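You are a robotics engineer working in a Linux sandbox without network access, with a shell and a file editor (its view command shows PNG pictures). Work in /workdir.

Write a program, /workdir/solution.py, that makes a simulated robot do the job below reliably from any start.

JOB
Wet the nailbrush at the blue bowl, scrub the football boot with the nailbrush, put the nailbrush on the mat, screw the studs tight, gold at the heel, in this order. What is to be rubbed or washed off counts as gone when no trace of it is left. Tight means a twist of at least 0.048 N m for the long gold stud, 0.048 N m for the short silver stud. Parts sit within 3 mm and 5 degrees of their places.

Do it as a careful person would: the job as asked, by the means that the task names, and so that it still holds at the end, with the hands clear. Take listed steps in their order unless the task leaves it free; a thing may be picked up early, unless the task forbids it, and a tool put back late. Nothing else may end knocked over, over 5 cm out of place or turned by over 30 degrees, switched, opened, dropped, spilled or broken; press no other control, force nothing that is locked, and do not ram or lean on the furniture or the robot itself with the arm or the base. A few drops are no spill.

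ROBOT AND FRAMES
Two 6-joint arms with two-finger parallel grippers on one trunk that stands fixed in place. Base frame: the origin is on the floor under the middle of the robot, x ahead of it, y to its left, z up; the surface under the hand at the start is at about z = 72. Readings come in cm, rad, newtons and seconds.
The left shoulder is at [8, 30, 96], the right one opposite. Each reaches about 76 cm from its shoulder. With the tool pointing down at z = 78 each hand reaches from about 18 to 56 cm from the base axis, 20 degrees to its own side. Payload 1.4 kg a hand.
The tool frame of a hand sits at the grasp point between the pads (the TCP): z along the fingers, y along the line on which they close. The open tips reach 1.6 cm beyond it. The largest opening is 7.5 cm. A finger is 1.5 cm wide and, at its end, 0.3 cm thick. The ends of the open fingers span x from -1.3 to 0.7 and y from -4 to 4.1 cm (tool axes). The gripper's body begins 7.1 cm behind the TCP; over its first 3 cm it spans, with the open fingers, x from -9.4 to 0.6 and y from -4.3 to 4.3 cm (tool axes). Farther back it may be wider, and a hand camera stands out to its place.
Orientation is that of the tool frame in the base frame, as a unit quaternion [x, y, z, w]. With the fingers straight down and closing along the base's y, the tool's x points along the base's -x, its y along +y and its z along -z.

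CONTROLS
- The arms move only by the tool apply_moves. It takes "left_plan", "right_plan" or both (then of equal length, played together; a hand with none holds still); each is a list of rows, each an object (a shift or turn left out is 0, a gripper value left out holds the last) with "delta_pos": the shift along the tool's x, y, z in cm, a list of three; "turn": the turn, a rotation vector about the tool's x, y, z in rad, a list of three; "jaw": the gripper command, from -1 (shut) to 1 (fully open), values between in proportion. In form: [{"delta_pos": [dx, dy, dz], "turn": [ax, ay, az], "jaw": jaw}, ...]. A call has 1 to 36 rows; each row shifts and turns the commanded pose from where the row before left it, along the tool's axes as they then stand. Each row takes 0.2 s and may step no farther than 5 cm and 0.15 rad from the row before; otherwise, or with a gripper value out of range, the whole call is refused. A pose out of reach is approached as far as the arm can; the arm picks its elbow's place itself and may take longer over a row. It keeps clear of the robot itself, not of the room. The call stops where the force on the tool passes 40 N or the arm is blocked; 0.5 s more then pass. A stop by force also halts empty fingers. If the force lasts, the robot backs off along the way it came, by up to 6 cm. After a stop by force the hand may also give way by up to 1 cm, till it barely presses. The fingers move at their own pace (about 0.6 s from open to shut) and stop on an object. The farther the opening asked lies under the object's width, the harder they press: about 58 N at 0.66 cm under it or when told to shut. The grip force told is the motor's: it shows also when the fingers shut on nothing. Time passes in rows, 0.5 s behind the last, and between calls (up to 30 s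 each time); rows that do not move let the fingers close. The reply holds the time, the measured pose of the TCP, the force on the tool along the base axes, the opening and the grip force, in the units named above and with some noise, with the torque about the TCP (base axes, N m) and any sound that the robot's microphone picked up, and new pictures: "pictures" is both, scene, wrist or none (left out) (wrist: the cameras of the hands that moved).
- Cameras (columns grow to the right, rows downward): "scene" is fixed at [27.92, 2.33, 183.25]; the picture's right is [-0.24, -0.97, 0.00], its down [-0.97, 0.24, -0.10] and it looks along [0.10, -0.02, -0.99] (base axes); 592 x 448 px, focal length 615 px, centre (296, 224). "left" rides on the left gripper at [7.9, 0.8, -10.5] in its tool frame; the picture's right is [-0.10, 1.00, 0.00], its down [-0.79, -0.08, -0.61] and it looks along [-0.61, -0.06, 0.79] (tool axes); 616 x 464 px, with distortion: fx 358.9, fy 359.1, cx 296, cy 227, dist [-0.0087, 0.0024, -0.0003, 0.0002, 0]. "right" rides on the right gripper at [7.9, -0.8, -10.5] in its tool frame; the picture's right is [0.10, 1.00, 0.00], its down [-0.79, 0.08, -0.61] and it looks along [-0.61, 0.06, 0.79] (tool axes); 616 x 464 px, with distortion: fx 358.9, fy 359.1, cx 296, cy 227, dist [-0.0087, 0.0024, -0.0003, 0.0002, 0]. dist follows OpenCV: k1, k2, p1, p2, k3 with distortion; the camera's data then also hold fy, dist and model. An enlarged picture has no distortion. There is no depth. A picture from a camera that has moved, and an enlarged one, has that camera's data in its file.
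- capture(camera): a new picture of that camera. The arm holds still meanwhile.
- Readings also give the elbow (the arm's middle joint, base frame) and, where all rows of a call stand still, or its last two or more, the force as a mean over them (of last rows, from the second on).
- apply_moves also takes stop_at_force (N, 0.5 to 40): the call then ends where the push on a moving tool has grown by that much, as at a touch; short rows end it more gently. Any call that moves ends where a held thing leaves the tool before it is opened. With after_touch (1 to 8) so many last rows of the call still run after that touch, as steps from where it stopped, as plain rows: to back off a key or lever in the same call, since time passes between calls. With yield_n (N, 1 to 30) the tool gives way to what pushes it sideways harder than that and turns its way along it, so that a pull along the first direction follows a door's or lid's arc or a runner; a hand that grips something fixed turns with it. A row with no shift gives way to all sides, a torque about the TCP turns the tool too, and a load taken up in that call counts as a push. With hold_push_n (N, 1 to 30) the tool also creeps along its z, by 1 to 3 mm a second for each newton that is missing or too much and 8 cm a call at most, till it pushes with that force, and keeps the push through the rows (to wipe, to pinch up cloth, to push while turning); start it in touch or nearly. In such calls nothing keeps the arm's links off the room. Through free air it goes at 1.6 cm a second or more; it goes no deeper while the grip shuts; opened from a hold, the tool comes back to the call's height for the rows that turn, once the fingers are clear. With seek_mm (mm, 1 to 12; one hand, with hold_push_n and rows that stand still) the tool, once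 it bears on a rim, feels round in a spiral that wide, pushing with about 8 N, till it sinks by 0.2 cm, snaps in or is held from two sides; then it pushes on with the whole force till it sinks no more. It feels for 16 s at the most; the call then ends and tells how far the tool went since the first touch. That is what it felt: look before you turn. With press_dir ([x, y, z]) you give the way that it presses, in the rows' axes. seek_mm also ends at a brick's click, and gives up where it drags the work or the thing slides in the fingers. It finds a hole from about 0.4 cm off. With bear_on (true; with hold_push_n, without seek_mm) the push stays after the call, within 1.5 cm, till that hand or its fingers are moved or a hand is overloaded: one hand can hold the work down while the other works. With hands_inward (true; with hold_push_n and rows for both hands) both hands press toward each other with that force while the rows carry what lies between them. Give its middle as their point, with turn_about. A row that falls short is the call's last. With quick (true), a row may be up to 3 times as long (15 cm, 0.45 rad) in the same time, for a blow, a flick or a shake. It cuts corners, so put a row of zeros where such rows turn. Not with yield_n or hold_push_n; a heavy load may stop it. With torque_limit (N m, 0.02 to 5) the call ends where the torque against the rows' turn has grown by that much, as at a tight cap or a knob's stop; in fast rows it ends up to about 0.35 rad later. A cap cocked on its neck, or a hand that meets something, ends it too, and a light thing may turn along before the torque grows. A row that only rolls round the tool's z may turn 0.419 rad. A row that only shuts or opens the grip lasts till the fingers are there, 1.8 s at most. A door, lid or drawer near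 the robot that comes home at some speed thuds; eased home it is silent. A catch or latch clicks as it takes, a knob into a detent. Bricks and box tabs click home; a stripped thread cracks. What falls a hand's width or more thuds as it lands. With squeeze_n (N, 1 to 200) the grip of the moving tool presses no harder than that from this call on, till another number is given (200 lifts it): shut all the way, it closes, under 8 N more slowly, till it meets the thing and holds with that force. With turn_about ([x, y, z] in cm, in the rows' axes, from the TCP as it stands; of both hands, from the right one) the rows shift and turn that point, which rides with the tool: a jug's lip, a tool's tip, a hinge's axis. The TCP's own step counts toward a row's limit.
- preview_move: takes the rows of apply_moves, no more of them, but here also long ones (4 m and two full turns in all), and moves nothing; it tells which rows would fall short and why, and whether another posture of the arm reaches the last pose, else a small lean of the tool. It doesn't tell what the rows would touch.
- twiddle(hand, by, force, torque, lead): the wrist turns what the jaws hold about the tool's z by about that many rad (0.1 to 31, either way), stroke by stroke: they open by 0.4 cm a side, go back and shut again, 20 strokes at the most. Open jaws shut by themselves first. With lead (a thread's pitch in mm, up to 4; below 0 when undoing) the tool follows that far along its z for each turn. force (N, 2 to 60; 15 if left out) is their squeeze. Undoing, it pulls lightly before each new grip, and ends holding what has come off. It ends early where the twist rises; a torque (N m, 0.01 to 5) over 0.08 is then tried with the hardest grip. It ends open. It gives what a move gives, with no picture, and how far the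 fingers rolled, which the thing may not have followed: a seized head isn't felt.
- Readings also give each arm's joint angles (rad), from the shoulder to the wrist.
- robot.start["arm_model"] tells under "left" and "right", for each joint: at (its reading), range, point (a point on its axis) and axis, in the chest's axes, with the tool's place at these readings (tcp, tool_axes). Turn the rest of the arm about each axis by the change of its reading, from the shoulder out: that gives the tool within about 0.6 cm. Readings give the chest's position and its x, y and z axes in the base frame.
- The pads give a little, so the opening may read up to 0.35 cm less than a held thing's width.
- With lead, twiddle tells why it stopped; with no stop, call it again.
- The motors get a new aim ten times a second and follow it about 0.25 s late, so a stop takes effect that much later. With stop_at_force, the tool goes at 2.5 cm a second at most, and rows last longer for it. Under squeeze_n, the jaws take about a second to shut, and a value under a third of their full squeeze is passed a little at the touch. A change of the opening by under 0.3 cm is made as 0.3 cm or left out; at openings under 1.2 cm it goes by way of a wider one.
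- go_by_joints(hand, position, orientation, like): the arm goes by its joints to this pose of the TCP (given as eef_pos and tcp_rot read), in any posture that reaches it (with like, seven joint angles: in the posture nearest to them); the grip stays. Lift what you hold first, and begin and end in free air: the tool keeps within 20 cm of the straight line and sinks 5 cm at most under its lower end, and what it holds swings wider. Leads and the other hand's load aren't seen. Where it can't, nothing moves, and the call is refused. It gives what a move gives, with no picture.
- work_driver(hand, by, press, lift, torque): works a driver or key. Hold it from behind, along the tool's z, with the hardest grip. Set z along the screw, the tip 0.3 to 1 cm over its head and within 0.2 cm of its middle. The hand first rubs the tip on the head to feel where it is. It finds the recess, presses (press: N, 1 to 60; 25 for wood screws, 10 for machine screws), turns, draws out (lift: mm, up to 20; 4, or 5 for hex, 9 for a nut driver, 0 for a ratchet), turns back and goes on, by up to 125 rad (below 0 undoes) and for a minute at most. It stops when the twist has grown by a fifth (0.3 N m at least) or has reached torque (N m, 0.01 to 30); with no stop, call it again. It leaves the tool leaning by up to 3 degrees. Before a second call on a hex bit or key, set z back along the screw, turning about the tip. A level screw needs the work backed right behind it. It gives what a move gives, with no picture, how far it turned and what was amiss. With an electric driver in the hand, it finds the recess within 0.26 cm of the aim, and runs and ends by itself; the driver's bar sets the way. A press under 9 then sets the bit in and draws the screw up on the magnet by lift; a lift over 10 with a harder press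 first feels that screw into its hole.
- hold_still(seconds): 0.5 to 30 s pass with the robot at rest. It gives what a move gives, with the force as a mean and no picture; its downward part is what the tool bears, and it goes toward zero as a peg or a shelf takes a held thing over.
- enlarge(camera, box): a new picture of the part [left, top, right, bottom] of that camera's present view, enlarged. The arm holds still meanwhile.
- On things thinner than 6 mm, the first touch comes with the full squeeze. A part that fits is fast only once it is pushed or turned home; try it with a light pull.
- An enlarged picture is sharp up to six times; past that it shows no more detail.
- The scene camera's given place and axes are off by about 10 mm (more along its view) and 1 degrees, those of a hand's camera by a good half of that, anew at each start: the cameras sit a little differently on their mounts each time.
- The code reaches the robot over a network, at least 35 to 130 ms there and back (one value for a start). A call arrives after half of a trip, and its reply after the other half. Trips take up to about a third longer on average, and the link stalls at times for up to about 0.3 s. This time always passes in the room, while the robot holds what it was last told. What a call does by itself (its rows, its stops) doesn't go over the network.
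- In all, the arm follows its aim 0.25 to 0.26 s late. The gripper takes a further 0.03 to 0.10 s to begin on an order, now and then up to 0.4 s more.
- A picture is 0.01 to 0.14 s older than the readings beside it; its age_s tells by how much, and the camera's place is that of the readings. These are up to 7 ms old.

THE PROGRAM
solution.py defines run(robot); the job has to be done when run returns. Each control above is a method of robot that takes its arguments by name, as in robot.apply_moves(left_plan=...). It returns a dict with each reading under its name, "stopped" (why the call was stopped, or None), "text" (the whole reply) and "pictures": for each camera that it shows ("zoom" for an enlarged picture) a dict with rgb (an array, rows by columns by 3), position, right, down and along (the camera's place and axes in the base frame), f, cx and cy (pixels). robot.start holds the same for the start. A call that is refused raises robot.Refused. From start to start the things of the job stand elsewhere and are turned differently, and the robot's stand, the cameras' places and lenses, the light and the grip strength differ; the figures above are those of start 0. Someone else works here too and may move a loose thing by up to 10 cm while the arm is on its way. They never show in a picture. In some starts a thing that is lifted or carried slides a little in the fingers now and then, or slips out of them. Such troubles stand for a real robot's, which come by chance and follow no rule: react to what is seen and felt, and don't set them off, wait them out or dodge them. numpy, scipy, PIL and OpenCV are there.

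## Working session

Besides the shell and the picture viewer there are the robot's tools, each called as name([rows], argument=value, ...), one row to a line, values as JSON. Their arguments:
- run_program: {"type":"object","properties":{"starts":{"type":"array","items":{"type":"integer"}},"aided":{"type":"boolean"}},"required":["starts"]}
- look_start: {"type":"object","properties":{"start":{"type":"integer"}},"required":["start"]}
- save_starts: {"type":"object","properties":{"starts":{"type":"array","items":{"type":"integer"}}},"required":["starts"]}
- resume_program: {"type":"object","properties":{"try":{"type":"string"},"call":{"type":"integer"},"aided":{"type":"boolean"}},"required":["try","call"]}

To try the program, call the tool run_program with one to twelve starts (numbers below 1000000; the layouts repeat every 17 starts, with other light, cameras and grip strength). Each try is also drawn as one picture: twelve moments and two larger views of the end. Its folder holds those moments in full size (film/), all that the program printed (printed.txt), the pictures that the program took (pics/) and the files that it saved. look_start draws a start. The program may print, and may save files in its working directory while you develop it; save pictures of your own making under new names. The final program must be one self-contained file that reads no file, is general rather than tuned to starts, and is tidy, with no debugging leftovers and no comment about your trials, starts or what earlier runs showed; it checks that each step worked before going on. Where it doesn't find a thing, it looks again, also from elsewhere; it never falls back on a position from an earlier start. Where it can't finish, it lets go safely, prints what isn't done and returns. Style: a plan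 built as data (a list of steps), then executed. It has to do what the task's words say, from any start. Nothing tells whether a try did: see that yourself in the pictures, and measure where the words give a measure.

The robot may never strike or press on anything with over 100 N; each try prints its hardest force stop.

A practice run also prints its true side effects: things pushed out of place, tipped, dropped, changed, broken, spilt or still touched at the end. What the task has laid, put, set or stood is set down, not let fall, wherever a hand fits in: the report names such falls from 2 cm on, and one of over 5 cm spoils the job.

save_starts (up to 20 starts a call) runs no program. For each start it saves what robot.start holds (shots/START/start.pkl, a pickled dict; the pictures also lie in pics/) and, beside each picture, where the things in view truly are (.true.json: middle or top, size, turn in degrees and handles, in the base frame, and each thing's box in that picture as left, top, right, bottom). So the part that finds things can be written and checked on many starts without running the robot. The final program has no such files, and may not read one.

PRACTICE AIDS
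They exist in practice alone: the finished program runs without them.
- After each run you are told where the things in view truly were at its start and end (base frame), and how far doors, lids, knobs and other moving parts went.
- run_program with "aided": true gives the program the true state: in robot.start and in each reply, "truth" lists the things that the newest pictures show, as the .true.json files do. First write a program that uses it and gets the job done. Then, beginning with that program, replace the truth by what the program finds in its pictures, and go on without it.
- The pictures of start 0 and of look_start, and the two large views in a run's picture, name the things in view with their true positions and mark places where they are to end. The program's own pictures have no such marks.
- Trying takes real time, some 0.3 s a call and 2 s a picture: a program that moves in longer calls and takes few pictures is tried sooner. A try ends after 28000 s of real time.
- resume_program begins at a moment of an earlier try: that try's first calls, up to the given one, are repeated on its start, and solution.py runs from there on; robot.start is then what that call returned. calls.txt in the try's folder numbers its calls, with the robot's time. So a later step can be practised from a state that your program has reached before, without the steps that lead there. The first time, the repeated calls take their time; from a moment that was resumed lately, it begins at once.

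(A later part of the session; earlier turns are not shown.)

```bash
cd /workdir; cat src/p7_look.py src/p9_plan.py
```

```text
# ---------------------------------------------------------------- looking round

# Where the hands wait while the table is searched: angle outward, radius, height, lean.
WAITING = [(0, 34, 97, 0), (70, 30, 99, 0), (-25, 32, 101, 0.15), (25, 42, 97, 0.4), (-10, 24, 97, -0.1)]
WORK_AREA = np.array([48.0, 0.0, 0.0]), 36


def ring(middle, radius, count=12):
    return middle + radius * level(np.arange(count) * 2 * np.pi / count)


class Station:
    """The two arms and the table in front of them."""

    def __init__(self, robot):
        self.robot, self.left, self.right = robot, Arm(robot, "left"), Arm(robot, "right")
        self.scene = Scene((self.left, self.right))

    def other(self, arm):
        return self.right if arm is self.left else self.left

    def park(self, arm, place=WAITING[1]):
        angle, radius, height, lean = place
        yaw = angle * DEG * np.sign(arm.base[1])
        pose = arm.base * [1, 1, 0] + radius * level(yaw) + height * UP, attitude(yaw, lean)
        if np.linalg.norm(arm.pose()[0] - pose[0]) > 3:
            self.scene.travel(arm, pose)

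    def overview(self):
        picture = self.robot.capture(camera="scene")["pictures"]["scene"]
        return View(picture, solids=self.left.solids(1.0) + self.right.solids(1.0))

    def note(self, name, place, yaw):
        if name == "boot":
            self.scene.boot = Boot(place, yaw)
        elif name == "bowl":
            self.scene.bowl = Rings(place, BOWL_RIM)
        elif name == "brush":
            self.scene.brush = Brush(place + 0.4 * UP, spin(UP, yaw))
        else:
            self.scene.mat = Body(place, spin(UP, yaw))

    def find_things(self):
        """Rough places of the large things, from the scene camera or else from the hands."""
        for arm in (self.left, self.right):
            arm.rise(max(WAITING[0][2] - arm.pose()[0][2], 0), step=4)
            arm.resync()
        found = {}
        for place in WAITING:
            for arm in (self.left, self.right):
                self.park(arm, place)
            for look in (self.overview, self.left.look, self.right.look)[:1 if place in WAITING[:2] else 3]:
                missing = [name for name in LOOKS if found.get(name, [0])[0] < (0.75 if name == "mat" else 0.6)]
                view = look() if missing else None
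                for name in missing:
                    found[name] = max(found.get(name, [-1]), spot(view, name, TABLE_HEIGHT, *WORK_AREA), key=lambda f: f[0])
            if min(score for score, _, _ in found.values()) > 0.6:
                break
        for name, (score, place, yaw) in found.items():
            if score < 0.4:
                raise Trouble(f"the {name} was not found")
            self.note(name, place, yaw)

    def calibrate(self, arm, count):
        """Learn an arm's errors from several views of the boot's sockets."""
        boot = self.scene.boot
        self.park(self.other(arm))
        self.scene.studs, self.scene.searched = [], False
        arm.sightings, used = [], []
        for _ in range(count + 5):
            q, _, shown = self.scene.lookouts(arm, boot.sockets, (22, 27, 33, 40))
            q = q[shown.sum(1) == shown.sum(1).max()]
            apart = np.linalg.norm(q[:, None] - used, axis=2).min(1) if used else -np.linalg.norm(q - np.median(q, 0), axis=1)
            used.append(q[apart.argmax()])
            self.scene.travel(arm, arm.pose_at(used[-1]))
            if boot.sight(arm, arm.look()) or boot.sight(arm, arm.zoom(boot.p, 30)):
                arm.calibrate()
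                if arm is self.left:
                    self.anchor(arm)
            if len(arm.sightings) >= count:
                break
        arm.tips = finger_tips(arm)
        if len(arm.sightings) < count // 2 or arm.calibrate() > 2.0:
            raise Trouble(f"the {arm.side} hand could not make out the boot's sockets")

    def anchor(self, arm):
        """Put the boot where an arm sees it if that arm's foot is taken to stand right."""
        scene, turn = self.scene, spin(arm.chain.axes[0], -arm.error[0])

        def moved(points):
            return arm.base + (points - arm.error[6:9] * [1, 1, 0] - arm.base) @ turn.T

        for thing in (scene.bowl, scene.brush, scene.mat):
            thing.p = thing.p + moved(scene.boot.p) - scene.boot.p
        scene.boot.stand(moved(scene.boot.p), scene.boot.yaw + heading(turn[:, 0]))
        arm.sightings = [(q, sense, moved(marks), *rest) for q, sense, marks, *rest in arm.sightings]
        arm.error[[0, 6, 7]] = 0

    def visit(self, arm, points, distances, used, steep=0.5, screens=()):
        """Go to a lookout for points, away from the camera places in `used`; which of the points it shows."""
        q, eyes, shown = self.scene.lookouts(arm, points, distances, steep)
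        worth = (shown * (1 - unit(points - eyes[:, None])[..., 2])).mean(1) - 0.03 * np.linalg.norm(q - arm.q, axis=1)
        for eye in used:
            worth -= 0.6 * np.exp(-np.linalg.norm(eyes - eye, axis=1) / 10)
        for solid in screens:
            worth -= hidden(eyes, points.mean(0), solid)
        if arm.held:
            hands = arm.pose_at(q)[0]
            worth -= 0.012 * (hands[:, 2] - self.scene.ground(hands))
        used.append(eyes[worth.argmax()])
        self.scene.travel(arm, arm.pose_at(q[worth.argmax()]))
        return shown[worth.argmax()]

    def locate(self, arm, name):
        """Find the bowl or the mat anew with a hand camera."""
        scene = self.scene
        self.park(self.other(arm))
        near = getattr(scene, name).p
        for radius in (7, 14, 22):
            points, used = np.vstack([ring(near, radius), ring(near, radius / 2, 6)]), []
            for _ in range(2):
                shown = self.visit(arm, points, (19 + radius, 26 + radius), used)
                points = points if shown.all() else points[~shown]
                view = arm.look()
                score, place, yaw = spot(view, name, scene.table, near, radius + 5)
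                if score > 0.5:
                    self.note(name, place, yaw)
                    if name == "mat" or self.see_bowl(view, 1.2) or score > 0.75:
                        return
            self.park(arm)
            score, place, _ = spot(self.overview(), name, scene.table, *WORK_AREA)
            near = place if score > 0.5 else near
        raise Trouble(f"the {name} was not found")

    def see_bowl(self, view, doubt):
        """Whether a picture shows the bowl about where it is believed to be; if so, note its place."""
        guess = self.scene.bowl
        sketch = Sketch(view, guess.p)
        fits = [refine(guess.placed(place, guess.R), [sketch], (0.8, 0.5, 0.5, 0.3, 0.3, 0.2, 0.2), ((0.3, 0.3, 0.03), (0.002, 0.002, 0.2)))
                for place in (guess.p, *ring(guess.p, doubt, 6))]
        fits = [seen for seen in fits if seen.score > 0.28 and abs(seen.p[2] - guess.p[2]) < 0.9 and bowl_colours(view, seen)]
        self.scene.bowl = max(fits, key=lambda seen: seen.score, default=guess)
        return bool(fits)

    def find_brush(self, arm):
        """Find the brush anew, however it lies, in pictures from two places or more."""
        scene, near = self.scene, self.scene.brush.middle
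        self.park(self.other(arm))
        arm.set_opening(FULL_OPENING)
        for radius in (9, 14, 22):
            views, places, used = [], [], []
            for attempt in range(4):
                wide = 7 if views else radius
                self.visit(arm, np.vstack([ring(near, wide), ring(near, wide / 2, 6)]), (19 + wide, 26 + wide), used, 0.5, scene.screens()[:1])
                view = arm.look()
                place = red_spot(view, scene, near, wide + 12)
                if place is None and attempt and not views:
                    break
                if place is not None:
                    views, places = views + [view], places + [place]
                    near = crossing([view.p for view in views], places)
                if len(views) > 1 and self.make_out_brush(views, near):
                    return
            self.park(arm)
            place = red_spot(self.overview(), scene, near, 99)
            near = near if place is None else place
        raise Trouble("the brush was not found")

    def make_out_brush(self, views, near):
        """Whether pictures agree on the brush near a place; if so, note how it lies."""
        silhouettes = [Silhouette(view, near, self.scene.screens()) for view in views]
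        free = any_brush(silhouettes, near)
        flat, upright = lying_level(free)
        flat = fit_brush(flat, silhouettes, np.r_[[0.5] * 3, 0.2 * upright])
        brush = flat if flat.score > free.score - 0.035 else free
        if brush.score > 0.5:
            self.scene.brush = brush
        return brush.score > 0.5

    def see_brush(self, arm):
        """Whether a new picture shows the brush about where it is believed to be; if so, note its place."""
        guess, upright = self.scene.brush, lying_level(self.scene.brush)[1]
        silhouette = Silhouette(arm.look(), guess.middle, self.scene.screens() + self.other(arm).solids())
        seen = fit_brush(guess, [silhouette], np.r_[np.where(upright, 0.1, 0.4), np.where(upright, 0.1, 0.008)])
        if seen.score > min(0.6, 0.65 * guess.score or 1):
            self.scene.brush = seen
        return self.scene.brush is seen


# ---------------------------------------------------------------- finding the studs

KINDS = ("gold", "gold", "silver", "silver", "silver", "silver")      # by socket
NEAR_AREA, WIDE_AREA = ((-25, -22), (1, 24)), ((-26, -42), (14, 27))
SOLE_AREA = (-5, -13), (5, 13)
SEEN = 0.26                               # least score of a stud's outline


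def blobs(view, boot, area, height, grain=0.15):
    """Places on a level sheet that differ in colour from all that lies round them, each with its contrast."""
    x, y = (np.arange(low - 2.5, high + 2.5, grain) for low, high in zip(*area))
    points = boot.world(np.stack(np.meshgrid(x, y, [height], indexing="ij"), -1)[:, :, 0])
    known = view.shows(points.reshape(-1, 3)).reshape(points.shape[:2]) & (np.linalg.norm(points - view.p, axis=2) < 45)
    red, green, blue = np.moveaxis(np.log(view.colours(points, grain) + 10), -1, 0)
    look = cv2.GaussianBlur(np.dstack([red - green, 0.6 * (blue - green), 0.12 * green]), (0, 0), 0.7)
    look[~ndimage.binary_erosion(known, iterations=2)] = np.nan
    shifts = np.round(ring(0, 1.75 / grain, 16)[:, :2]).astype(int)
    gaps = np.sort([np.linalg.norm(look - np.roll(look, shift, (0, 1)), axis=2) for shift in shifts], axis=0)
    odd = ndimage.gaussian_filter(ndimage.median_filter(np.where(np.isfinite(gaps[8]), gaps[0], 0), 7), 2)
    peaks = (odd == ndimage.maximum_filter(odd, int(3 / grain))) & (odd > 0.055)
    return list(zip(odd[peaks], points[peaks]))


def kind_at(view, place):
    patch = np.stack(np.meshgrid(*[np.linspace(-0.45, 0.45, 12)] * 2), -1) @ view.R[:, :2].T
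    _, green, blue = view.colours(place + patch, 0.05).T + 5
    return "gold" if np.median(blue / green) < 0.55 else "silver"


def best_match(sketch, guesses, span, keep):
    """The stud that fits a picture best, of some guesses that may be up to `span` cm off."""
    rough = [refine(stud, [sketch], (0.15, 0.1, 0.1, 0.06), (0.7, 0.12)) for stud in recognise(sketch, guesses, span, keep)]
    rough = sorted(rough, key=lambda stud: -stud.score)[:3]
    return max((search(stud, [sketch], tilts=np.array([-7, 0, 7]) * DEG) for stud in rough), key=lambda stud: stud.score)


def turned(stud, angle):
    return stud.placed(stud.p, stud.R @ spin(UP, angle))


def named_like(stud, model):
    """The same stud with its corners numbered as in a model."""
    return turned(stud, np.round(heading(model.R[:, 0] @ stud.R) / (60 * DEG)) * 60 * DEG)


class Surveyor(Station):
    """Finds the studs with the left hand's camera."""

    def __init__(self, robot):
        super().__init__(robot)
        self.screwed, self.seats = {}, {}

    def close_up(self, place, width, skip=None):
        view = self.left.zoom(place, width)
        view.solids += self.scene.solids(skip)
        return Sketch(view, place)

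    def examine(self, place, known=None, span=1.0):
        """The stud near a place in a new close picture, however it lies."""
        sketch = self.close_up(place, 5 + 2 * span, known)
        kind = known.kind if known else kind_at(sketch.view, place)
        found = best_match(sketch, [stud.placed(stud.p - stud.middle + place, stud.R) for stud in resting_poses(kind)], span, 12)
        same = best_match(sketch, [known], span, 1) if known else found
        end_on = abs(unit(same.p - sketch.view.p) @ same.axis) > 0.85
        return same if same.score > found.score - (0.1 if end_on else 0.02) and same.score > SEEN else found

    def watch(self, stud, span=0.5, turns=(0,)):
        """A stud that lies about as believed, in a new close picture; and that picture."""
        sketch = self.close_up(stud.middle, 4.5 + span, stud)
        guesses = [turned(stud, angle * DEG) for angle in turns]
        seen = max(best_match(sketch, guesses, span, 3), search(stud, [sketch], (-0.1, 0, 0.1)), key=lambda s: s.score)
        ray = unit(seen.middle - sketch.view.p)
        farther = (seen.middle - stud.middle) @ ray
        if seen.score < 1.3 * stud.sureness and abs(farther) < 1.2:
            seen.p = seen.p - farther * ray / (1 + (seen.score / stud.sureness) ** 12)
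            seen = search(seen, [sketch], (-0.05, 0, 0.05), fixed=ray)
        seen.sureness = max(seen.score, 0.98 * stud.sureness)
        return named_like(seen, stud), sketch

    def rest(self, stud):
        """Put a seen stud down on what lies under it."""
        boot, bottom = self.scene.boot, stud.hull()[:, 2].min()
        floors = self.scene.ground(ring(stud.middle, 0.6))
        if stud.tilt < 10 * DEG and np.linalg.norm((boot.holes - stud.p)[:, :2], axis=1).min() < 0.6:
            floors = np.array([0, -PIN]) + boot.holes[0, 2]
        stud.p = stud.p + (floors[abs(floors - bottom).argmin()] - bottom) * UP
        return stud

    def survey(self):
        """Find all studs that are not screwed in, first where they belong and then all over the table."""
        arm, scene, boot, used = self.left, self.scene, self.scene.boot, []
        scene.studs, scene.searched = list(self.screwed.values()), False
        self.park(self.right)
        arm.set_opening(FULL_OPENING)
        for (left, near), (right, far) in (NEAR_AREA, SOLE_AREA, NEAR_AREA, WIDE_AREA):
            points = boot.world(list(itertools.product(np.arange(left, right, 3), np.arange(near, far, 3), [0])))
            points[:, 2] = 1 + scene.ground(points - (right - left > 12) * 5 * UP)
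            for _ in range(5):
                if len(points) and len(scene.studs) < len(KINDS):
                    points = points[~self.visit(arm, points, (24, 30), used, 0.75)]
                    self.note_studs(arm.look())
        scene.searched = True

    def note_studs(self, view):
        scene = self.scene
        view.solids += scene.solids() + ([scene.brush.solid(0.7)] if scene.brush else [])
        found = blobs(view, scene.boot, WIDE_AREA, BOARD + 0.9) + blobs(view, scene.boot, SOLE_AREA, 0.9)
        for _, place in sorted(found, key=lambda blob: -blob[0])[:8]:
            if all(np.linalg.norm(np.cross(known.middle - view.p, unit(place - view.p))) > 1.4 for known in scene.studs):
                stud = self.examine(place)
                if stud.score > SEEN and sum(known.kind == stud.kind for known in scene.studs) < KINDS.count(stud.kind):
                    scene.studs.append(self.rest(stud))
                    for socket, seat in self.seats.items():
                        if stud.tilt < 8 * DEG and np.linalg.norm((stud.p - seat)[:2]) < 0.5 and stud.p[2] > seat[2] - 1:
                            self.screwed.setdefault(socket, stud)


# ---------------------------------------------------------------- the plan

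SOCKET_ORDER = {4: "far toe", 5: "near toe", 2: "far middle", 3: "near middle", 0: "far heel", 1: "near heel"}
Step = collections.namedtuple("Step", "goal action arguments tries vital", defaults=((), 6, True))


class Worker(Fitter):
    """Carries out a plan, and leaves everything safe whatever comes of it."""

    def recover(self):
        for arm in (self.left, self.right):
            if arm.astray:
                self.scene.get_free(arm)
            self.lost_brush(arm)

    def attempt(self, step):
        """Whether a step came off within its tries."""
        for _ in range(step.tries):
            try:
                self.recover()
                step.action(*step.arguments)
                return True
            except Exception as trouble:
                print(f"{step.goal}: {trouble}")
        return False

    def let_go(self, arm):
        """Set down what a hand holds, in a good place or else on what lies under it."""
        if isinstance(arm.held, Stud):
            self.attempt(Step("put the stud down", lambda: arm.held and self.lay_stud(self.best_lay(0)), tries=2))
        elif arm.held:
            self.attempt(Step("put the brush down", self.stow_brush, tries=2))
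        if arm.held:
            spheres = arm.load().spheres()
            height = (spheres[:, 2] - spheres[:, 3] - self.scene.ground(spheres[:, :3])).min()
            self.attempt(Step("lower the hand", lambda: arm.line(raised(arm.pose(), -height), 1.0, stop_at_force=15), tries=1))
            arm.held = None
            arm.set_opening(min(arm.opening + 1.5, FULL_OPENING), rest=4)
            arm.back_off()

    def withdraw(self):
        for arm in (self.left, self.right):
            self.let_go(arm)
        for arm in (self.left, self.right):
            self.park(arm)

    def carry_out(self, plan):
        undone = {step.goal: None for step in plan}
        for step in plan:
            if self.attempt(step):
                undone.pop(step.goal, None)
            elif step.vital:
                break
        self.attempt(Step("clear the hands", self.withdraw, tries=3))
        print("Not done: " + "; ".join(undone) if undone else "The job is done.")


def make_plan(worker):
    studs = [Step(f"screw a {KINDS[socket]} stud tight in the {place} socket", worker.screw_in, (socket,), vital=False)
             for socket, place in SOCKET_ORDER.items()]
    return [Step("find the boot, the bowl, the brush and the mat", worker.find_things, tries=3),
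            Step("calibrate the left hand", worker.calibrate, (worker.left, 5), 3),
            Step("calibrate the right hand", worker.calibrate, (worker.right, 4), 3),
            Step("wet the brush at the bowl", worker.wet_brush, tries=10),
            Step("scrub the boot", worker.scrub, tries=10),
            Step("put the brush on the mat", worker.stow_brush, tries=10),
            Step("calibrate the left hand for the studs", worker.calibrate, (worker.left, 7), 3),
            *studs,
            *studs,         # one that failed may come off once the others are out of its way
            Step("free the hands", worker.withdraw, tries=3),
            Step("leave the brush on the mat", worker.check_brush, tries=3)]


def run(robot):
    worker = Worker(robot)
    worker.carry_out(make_plan(worker))
```

```bash
cd /workdir; cat src/p8_fit.py
```

```text
# ---------------------------------------------------------------- handling a stud

WASHER_TOP = 0.07                         # above the sole
PITCH = 0.08
GRIP = np.array([0.22, 0.0, 1.32])        # where a leaning hand takes the hexagon, tool frame
ROUND_STUD = 3.1                          # opening that clears the hexagon's corners
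# Ways to take a stud, for open and for narrow places: opening, least gap, and grip points with their drawbacks.
TAKES = [(ROUND_STUD, 0.1, [(GRIP, 0.0), ((-0.15, 0, 1.35), 0.1), ((0.33, 0, 1.45), 0.3)]),
         (2.55, -0.1, [(GRIP, 0.6), ((-0.15, 0, 1.35), 0.7), ((-0.5, 0, 1.35), 0.9), ((0.3, 0, 1.48), 1.0), ((-0.3, 0, 1.48), 1.1)])]
STROKE = 122 * DEG
UNFIT = 5.0                               # drawback of a grip that cannot start the thread


def hand_heading(R):
    return heading(R[..., 1]) - np.pi / 2


def hand_lean(held):
    """Lean of a hand that holds a stud upright."""
    return np.arctan2(-held.axis[..., 0], -held.axis[..., 2])


def holding_axes(held, yaw, tilt=0.0):
    """Tool axes at a heading that hold a stud with its cone tilted forward by an angle."""
    sideways = unit(np.array([0, 1.0, 0]) - held.axis * held.axis[1])
    return spin(UP, yaw) @ spin((0, 1, 0), tilt) @ np.array([np.cross(sideways, held.axis), sideways, held.axis])


def upright(held, tip, yaw):
    """Tool pose at a heading that holds a stud upright with its pin's end at a point."""
    R = holding_axes(held, yaw)
    return tip - R @ held.tip, R


def leaning(point, yaw, lean, grip=GRIP):
    R = attitude(yaw, lean)
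    return point - R @ grip, R


def stud_grips(stud, points):
    """Tool poses that take a stud's hexagon between nearly level jaws, each with its drawback."""
    leans = [attitude(0, lean) for lean in np.arange(-35, 51, 5) * DEG]
    for k, across in enumerate(level(np.arange(12) * 30 * DEG) @ stud.R.T):
        if abs(across[2]) < 0.35:
            forward = unit(np.cross(across, UP))
            axes = np.array([forward, across, np.cross(forward, across)]).T
            for R, (point, drawback) in itertools.product(axes @ leans, points):
                yield (stud.middle - R @ point, R), drawback + 0.5 * (k % 2 == 0)


def arc(pose_at, start, end, step=0.135):
    return [pose_at(yaw) for yaw in np.linspace(start, end, 2 + int(abs(end - start) / step))[1:]]


class Fitter(Washer):
    """Finds the studs, starts them in their sockets and screws them tight, all with the left hand."""

    def __init__(self, robot):
        super().__init__(robot)
        self.tight, self.tried = set(), []

    # -- plans

    def swing(self, point, pose_at, skip=()):
        """The range of headings round a point, a stroke wide at the most, through which the hand turns freely."""
        arm, straight = self.left, heading(point - self.left.base)
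        yaws = straight + np.arange(-99, 100, 3) * DEG
        free = self.scene.room(arm, [pose_at(yaw) for yaw in yaws], ROUND_STUD, skip) > 0.02
        labels, count = ndimage.label(free)
        if not count:
            return straight, straight
        low, high = yaws[labels == np.bincount(labels)[1:].argmax() + 1][[0, -1]]
        half = min(STROKE, high - low) / 2
        middle = np.clip(straight, low + half, high - half)
        return middle - half, middle + half

    def heading_near(self, yaw):
        """The hand's present heading, counted within half a turn of a given one."""
        return yaw + wrap(hand_heading(self.left.pose()[1]) - yaw)

    def above(self, pose, height):
        """A pose higher up, and drawn back as far as the arm's reach asks."""
        arm = self.left
        poses = [(pose[0] + height * (UP - back * level(hand_heading(pose[1]))), pose[1]) for back in (0, 0.3, 0.6, 1.0)]
        return poses[np.minimum(arm.chain.margin(arm.joints(*stack(poses))), 0.04).argmax()]

    def start_drawback(self, socket, held):
        """How badly a grip on a stud serves for starting it in a socket."""
        lean, (x, _, z) = hand_lean(held), held.middle
        if not (24 * DEG < lean < 54 * DEG and abs(held.axis[1]) < 0.3 and -0.65 < x < 0.6 and z < 1.72):
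            return UNFIT + abs(wrap(lean - 42 * DEG))
        key = socket, len(self.scene.studs), round(lean / DEG / 2), tuple(np.round([x, z, held.axis[1]], 1))
            seat = self.scene.boot.sockets[socket]
            self.known[key] = np.ptp(self.swing(seat, lambda yaw: upright(held, seat, yaw)))
        return 3 * (STROKE - self.known[key]) + 3 * abs(lean - 43 * DEG) if self.known[key] > 64 * DEG else UNFIT + 0.3

    def best_take(self, stud, socket):
        """The least drawback at which a stud can be taken, and the pose and opening for it."""
        arm, best = self.left, (np.inf, None, None)
        for opening, gap, points in TAKES:
            poses, drawbacks = zip(*stud_grips(stud, points))
            places, axes = stack(poses)
            room, free = np.full(len(poses), np.inf), np.arange(len(poses))
            for up, width in ((0, opening), (1.2, opening), (2.6, opening), (0, FLATS)):
                if len(free):
                    room[free] = np.minimum(room[free], self.scene.room(arm, [raised(poses[i], up) for i in free], width, (stud,)))
                    free = free[room[free] > gap]
            eyes = places + axes @ arm.mount[0]
            blind = np.mean([np.any([hidden(eyes, stud.middle + up * UP, solid) for solid in self.scene.solids(stud)], 0)
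                             for up in (-0.3, 0.1, 0.5)], 0)
            for i in free:
                drawback = drawbacks[i] + 2 * blind[i] + 0.25 / (room[i] + 0.15) + self.start_drawback(socket, stud.seen_from(poses[i]))
                drawback += 0.3 * wrap(hand_heading(axes[i]) - heading(stud.p - arm.base)) ** 2
                drawback += 0.6 * sum(np.linalg.norm(p - places[i]) < 1.5 and np.trace(R.T @ axes[i]) > 2.85 for p, R in self.tried)
                best = min(best, (drawback, poses[i], opening), key=lambda b: b[0])
            if best[0] < 10:
                break
        return best

    def best_lay(self, socket):
        """Where and how to put the held stud down so that it can be taken better."""
        arm, scene, options = self.left, self.scene, []
        held, cone = arm.held, 109 if arm.held.kind == "gold" else 120
        for tilt, turn in itertools.product((0, 40, -40, 90, -90, cone, -cone), np.arange(-90, 91, 30) * DEG):
            for place in scene.boot.world(list(itertools.product((-21.5, -16, -8.5), range(-18, 19, 6), [BOARD]))):
                stud = held.carried((np.zeros(3), holding_axes(held, heading(place - arm.base) + turn, tilt * DEG)))
                stud.p = stud.p + (place - stud.middle) * [1, 1, 0] + (scene.ground(place) - stud.hull()[:, 2].min()) * UP
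                if all(np.linalg.norm(other.p - stud.p) > 4.5 for other in scene.studs):
                    options.append((stud, abs(tilt) / 40 + 0.3 * (scene.ground(place) == scene.table)))
        studs, drawbacks = zip(*options)
        room = np.min([scene.room(arm, [raised(held.holder(stud), up) for stud in studs], ROUND_STUD) for up in (0, 2.6)], 0)
        drawbacks = np.where(room > 0.05, drawbacks + 0.1 / (abs(room) + 0.05), np.inf)
        tried = [i for i in np.argsort(drawbacks + 0.01 * np.sin(np.arange(len(studs))))[:30] if room[i] > 0.05]
        if not tried:
            raise Trouble("there is no place to put the stud down")
        return studs[min(tried, key=lambda i: 0.3 * drawbacks[i] + self.best_take(studs[i], socket)[0])]

    # -- handling

    def feel_stud(self, span=0.8):
        """Make sure that the stud is still in the hand and see how it sits there; the picture."""
        arm = self.left
        if arm.opening < 0.25:
            arm.held, self.scene.searched = None, False
            raise Trouble("the stud left the hand")
        seen, sketch = self.watch(arm.load(), span)
        if seen.score < 0.4:
            held = arm.held
            turns = [from_vector(np.array(v) * DEG) for v in itertools.product((-20, 0, 20), (-40, -20, 0, 20, 40), (-20, 0, 20))]
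            guesses = [held.placed(held.middle - R @ held.R @ held.CENTRE, R @ held.R).carried(arm.pose()) for R in turns]
            seen = max(seen, best_match(sketch, guesses, 1.0, 10), key=lambda stud: stud.score)
        if seen.score > SEEN:
            arm.held = seen.seen_from(arm.pose())
        return sketch

    def take_stud(self, stud, grip, opening):
        arm, scene = self.left, self.scene
        self.tried.append(grip)
        arm.set_opening(opening)
        scene.travel(arm, raised(grip, 2.6))
        arm.resync()
        arm.relax()
        wanted, seen = stud.seen_from(grip), named_like(self.examine(stud.middle, stud, 1.2), stud)
        if seen.score < SEEN:
            scene.searched = False
            raise Trouble("the stud is not where it was")
        same = np.linalg.norm(seen.middle - stud.middle) < 1.0 and np.linalg.norm(to_vector(seen.R @ stud.R.T)) < 10 * DEG
        stud.p, stud.R, stud.sureness = seen.p, seen.R, 0.0
        if not same:
            return self.rest(stud)
        arm.line(raised(wanted.holder(stud), 0.2), step=0.7)
        for attempt in range(6):
            arm.settle(wanted.holder(stud), wanted.middle, (0.12, 0.025, 0.12), arm.pose()[1], tries=3)
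            arm.relax()
            seen = self.watch(stud)[0]
            if seen.score < SEEN or np.linalg.norm(to_vector(seen.R @ stud.R.T)) > 14 * DEG:
                if attempt:
                    arm.rise(2.6)
                    return self.rest(stud)
                continue
            stud.p, stud.R, stud.sureness = seen.p, seen.R, seen.sureness
            miss = stud.seen_from(arm.pose()).middle - wanted.middle
            if abs(miss[1]) < 0.035 + 0.01 * attempt and np.linalg.norm(miss) < 0.16:
                break
        held = stud.seen_from(arm.pose())
        arm.set_opening(0, rest=9, squeeze_n=6)
        if 1.3 < arm.opening < 2.2:
            scene.studs.remove(stud)
            arm.held = held
            arm.set_opening(0, rest=3, squeeze_n=40)
        else:
            arm.set_opening(opening, rest=4)
        self.debug('taken')
        arm.rise(3, step=0.8)

    def lay_stud(self, place):
        arm = self.left
        self.scene.travel(arm, raised(arm.held.holder(place), 2.6))
        self.feel_stud()
        pose = named_like(arm.held.carried(arm.pose()), place).seen_from(arm.pose()).holder(place)
        arm.line(raised(pose, 0.5), step=0.7)
        arm.line(raised(pose, -0.25), step=0.15, rest=2)
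        arm.relax()
        self.scene.studs.append(self.rest(arm.load()))
        arm.held = None
        arm.set_opening(ROUND_STUD, rest=6)
        arm.rise(2.6, step=0.7)

    def fetch(self, socket):
        """Get a stud of the right kind into the hand in a grip that can start it, by way of other grips if need be."""
        arm, scene = self.left, self.scene
        for _ in range(12):
            if arm.held:
                self.feel_stud()
                if arm.held.kind == KINDS[socket] and self.start_drawback(socket, arm.held) < UNFIT:
                    return
                self.lay_stud(self.best_lay(socket))
            if not scene.searched:
                self.survey()
            if socket in self.screwed:
                return
            takes = [(*self.best_take(stud, socket), stud) for stud in scene.studs
                     if stud.kind == KINDS[socket] and stud not in self.screwed.values()]
            _, grip, opening, stud = min(takes, key=lambda take: take[0] - 20 * (take[3].p[2] > scene.boot.p[2]), default=[None] * 4)
            if grip is None:
                scene.searched = False
                raise Trouble(f"no {KINDS[socket]} stud can be taken")
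            self.take_stud(stud, grip, opening)
        raise Trouble("the stud cannot be brought upright")

    # -- screwing

    def find_seat(self, socket, sketch, near, span=0.3):
        """The middle of a socket's washer in a picture, and how well it was seen."""
        shifts = np.arange(-span, span + 0.01, 0.1)
        washer = search(Rings(near, WASHER), [sketch], shifts, loose=(0.6, 0.003), reach=0.07)
        return washer.p, washer.score

    def start_thread(self, socket):
        """Set the held stud on a socket and turn it till its thread has caught."""
        arm, scene = self.left, self.scene
        seat = self.seats.get(socket, scene.boot.sockets[socket] + WASHER_TOP * UP)
        high = self.swing(seat, lambda yaw: upright(arm.held, seat, yaw))[1]
        scene.travel(arm, self.above(upright(arm.held, seat, high), 4))
        arm.resync()
        arm.relax()
        self.feel_stud()
        found, score = self.find_seat(socket, self.close_up(seat, 3.5), seat)
        if score < 0.28:
            found, score = self.find_seat(socket, self.close_up(seat, 6), seat, 1.2)
        if score < 0.22:
            self.seats.pop(socket, None)
            raise Trouble("the socket was not made out")
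        self.seats[socket] = seat = found
        for offset in (0, 0, 0.14, -0.14, 0.28, -0.28):
            if self.start_drawback(socket, arm.held) >= UNFIT:
                raise Trouble("the stud has slid in the fingers")
            high = self.swing(seat, lambda yaw: upright(arm.held, seat, yaw))[1]
            arm.follow(arc(lambda yaw: upright(arm.held, seat + 0.9 * UP, yaw), self.heading_near(high), high), rest=0)
            arm.line(upright(arm.held, seat + 0.35 * UP, high), step=0.7)
            for attempt in range(5):
                arm.relax()
                sketch = self.feel_stud(0.4)
                sketch.view.solids.append(arm.load().solid())
                (found, score), side = self.find_seat(socket, sketch, seat), unit(np.cross(seat - sketch.view.p, UP))
                if score > 0.25 and abs((found - seat) @ side) < 0.3:
                    seat = seat + 0.8 * side * ((found - seat) @ side)
                aim = seat + offset * np.cross(UP, side)
                if np.linalg.norm((arm.load().tip - aim)[:2]) < 0.06 + 0.01 * attempt:
                    break
                arm.settle(upright(arm.held, aim + 0.28 * UP, high), arm.held.tip, (0.04, 0.04, 0.15), tries=4)
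            if self.first_turn(socket, aim, high):
                return
        arm.rise(3)
        raise Trouble("the thread did not catch")

    def first_turn(self, socket, aim, high):
        """Press the stud down, turn it and pull lightly. Unless it then comes up, let go of it and say so."""
        arm, caught = self.left, True
        low = self.swing(aim, lambda yaw: upright(arm.held, aim - 0.2 * UP, yaw))[0]
        poses = [upright(arm.held, aim - depth * UP, high) for depth in (-0.05, 0.1, 0.25, 0.4, 0.4)]
        aims = arm.aims(arm.joints(*stack(poses + arc(lambda yaw: upright(arm.held, aim - 0.35 * UP, yaw), high, low, 0.1))))
        try:
            arm.send(aims + aims[-1:])
            self.debug('first turn %.0f %.0f' % (high / DEG, low / DEG))
            pressed = arm.load().tip[2]
            for _ in range(2):
                arm.rise(0.7, step=0.2)
                self.debug('pulled')
            self.feel_stud()
            caught = arm.load().tip[2] < pressed + 0.55
        finally:
            if caught and arm.held:
                self.screwed[socket], arm.held = arm.load(), None
                self.scene.studs.append(self.screwed[socket])
                arm.relax()
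                arm.set_opening(ROUND_STUD, rest=3)
                arm.rise(2.6, step=0.7)
        return caught

    def follow_stud(self, socket, span=0.5):
        """See how far a started stud has come, and how it is turned."""
        stud = self.screwed[socket]
        stud.R = spin(UP, heading(stud.R[:, 0]))
        seen = self.watch(stud, span, (0, -20, 20))[0]
        if seen.score < SEEN or seen.tilt > 8 * DEG or np.linalg.norm(seen.p - stud.p) > span + 0.4:
            return False
        stud.p, stud.R = seen.p, spin(UP, heading(seen.R[:, 0]))
        return True

    def run_down(self, socket):
        """Turn a started stud stroke by stroke till it stands so fast that it forces the jaws apart."""
        arm, stud, seat = self.left, self.screwed[socket], self.seats[socket]
        swings = [(lean, *self.swing(seat, lambda yaw: leaning(seat + 0.6 * UP, yaw, lean), (stud,)))
                  for lean in np.array([50, 45, 40, 35, 53]) * DEG]
        lean, low, high = max(swings, key=lambda s: round(s[2] - s[1], 1))
        if high - low < 62 * DEG:
            raise Trouble("the hand has no room to turn the stud")

        def at(yaw, up=0.0):
            return leaning(np.r_[stud.p[:2], max(stud.middle[2], seat[2] + 0.6) + up], yaw, lean)

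        def start():
            return high - (high + 2 * DEG - heading(stud.R[:, 0])) % (60 * DEG) + 2 * DEG

        def take(look):
            arm.follow(arc(lambda yaw: at(yaw, 0.2), self.heading_near(low), start()), rest=int(look))
            if look and self.follow_stud(socket):
                arm.follow(arc(lambda yaw: at(yaw, 0.1), self.heading_near(low), start()), rest=0)
            arm.follow([at(start())] * 7, rest=0, jaws=[arm.jaw] + [-1.0] * 6, squeeze_n=25)
            self.debug('shut')
            return arm.opening

        def turn(end, step, **options):
            try:
                arm.follow(arc(at, start(), end, step), **options)
                self.debug('turned')
                return arm.opening
            finally:
                stud.R = spin(UP, hand_heading(arm.pose()[1]))
                arm.jaw = 2 * ROUND_STUD / FULL_OPENING - 1
                arm.relax(2)

        def strokes(count):
            """Whether that many strokes go without a rise of the twist."""
            askew = False
            try:
                for stroke in range(count):
                    askew = abs(take(stroke % 4 == 0 or askew) - FLATS + 0.08) > 0.08
                    stud.p = stud.p - PITCH * (start() - low) / (2 * np.pi) * UP
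                    turn(low, 0.135, torque_limit=0.15)
            except Stopped:
                return False
            return True

        seated, spun = None, False
        for turns in (6.5, 2, 2, 6.5, 2, 2):
            self.scene.travel(arm, self.above(at(start()), 2.6))
            arm.resync()
            if not self.follow_stud(socket, 0.9):
                arm.line(self.above(at(low + 10 * DEG), 2.6))
                if not self.follow_stud(socket, 0.9):
                    del self.screwed[socket]
                    self.scene.searched = False
                    raise Trouble("the stud does not stand in its socket")
            seated = seated or max(seat[2] + 0.25, stud.p[2] - 0.25)
            if spun and stud.p[2] > seated + 0.1:
                del self.screwed[socket]
                raise Trouble("the stud turns without going down")
            arm.line(self.above(at(start()), 2.6))
            arm.line(at(start(), 0.2), step=0.7)
            if stud.p[2] < seated:
                shut = take(True)
                if turn(start() - 27 * DEG, 0.05, rest=2) > shut + 0.1 and shut > FLATS - 0.2:
                    self.tight.add(socket)
                    return arm.rise(3, step=0.7)
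            spun = strokes(round(turns * 6 / (np.degrees(high - low) // 60))) and turns > 6
            arm.back_off()
        raise Trouble("the stud does not get tight")

    def screw_in(self, socket):
        if socket not in self.screwed:
            self.fetch(socket)
        if socket not in self.screwed:
            self.start_thread(socket)
        if socket not in self.tight:
            self.run_down(socket)
```

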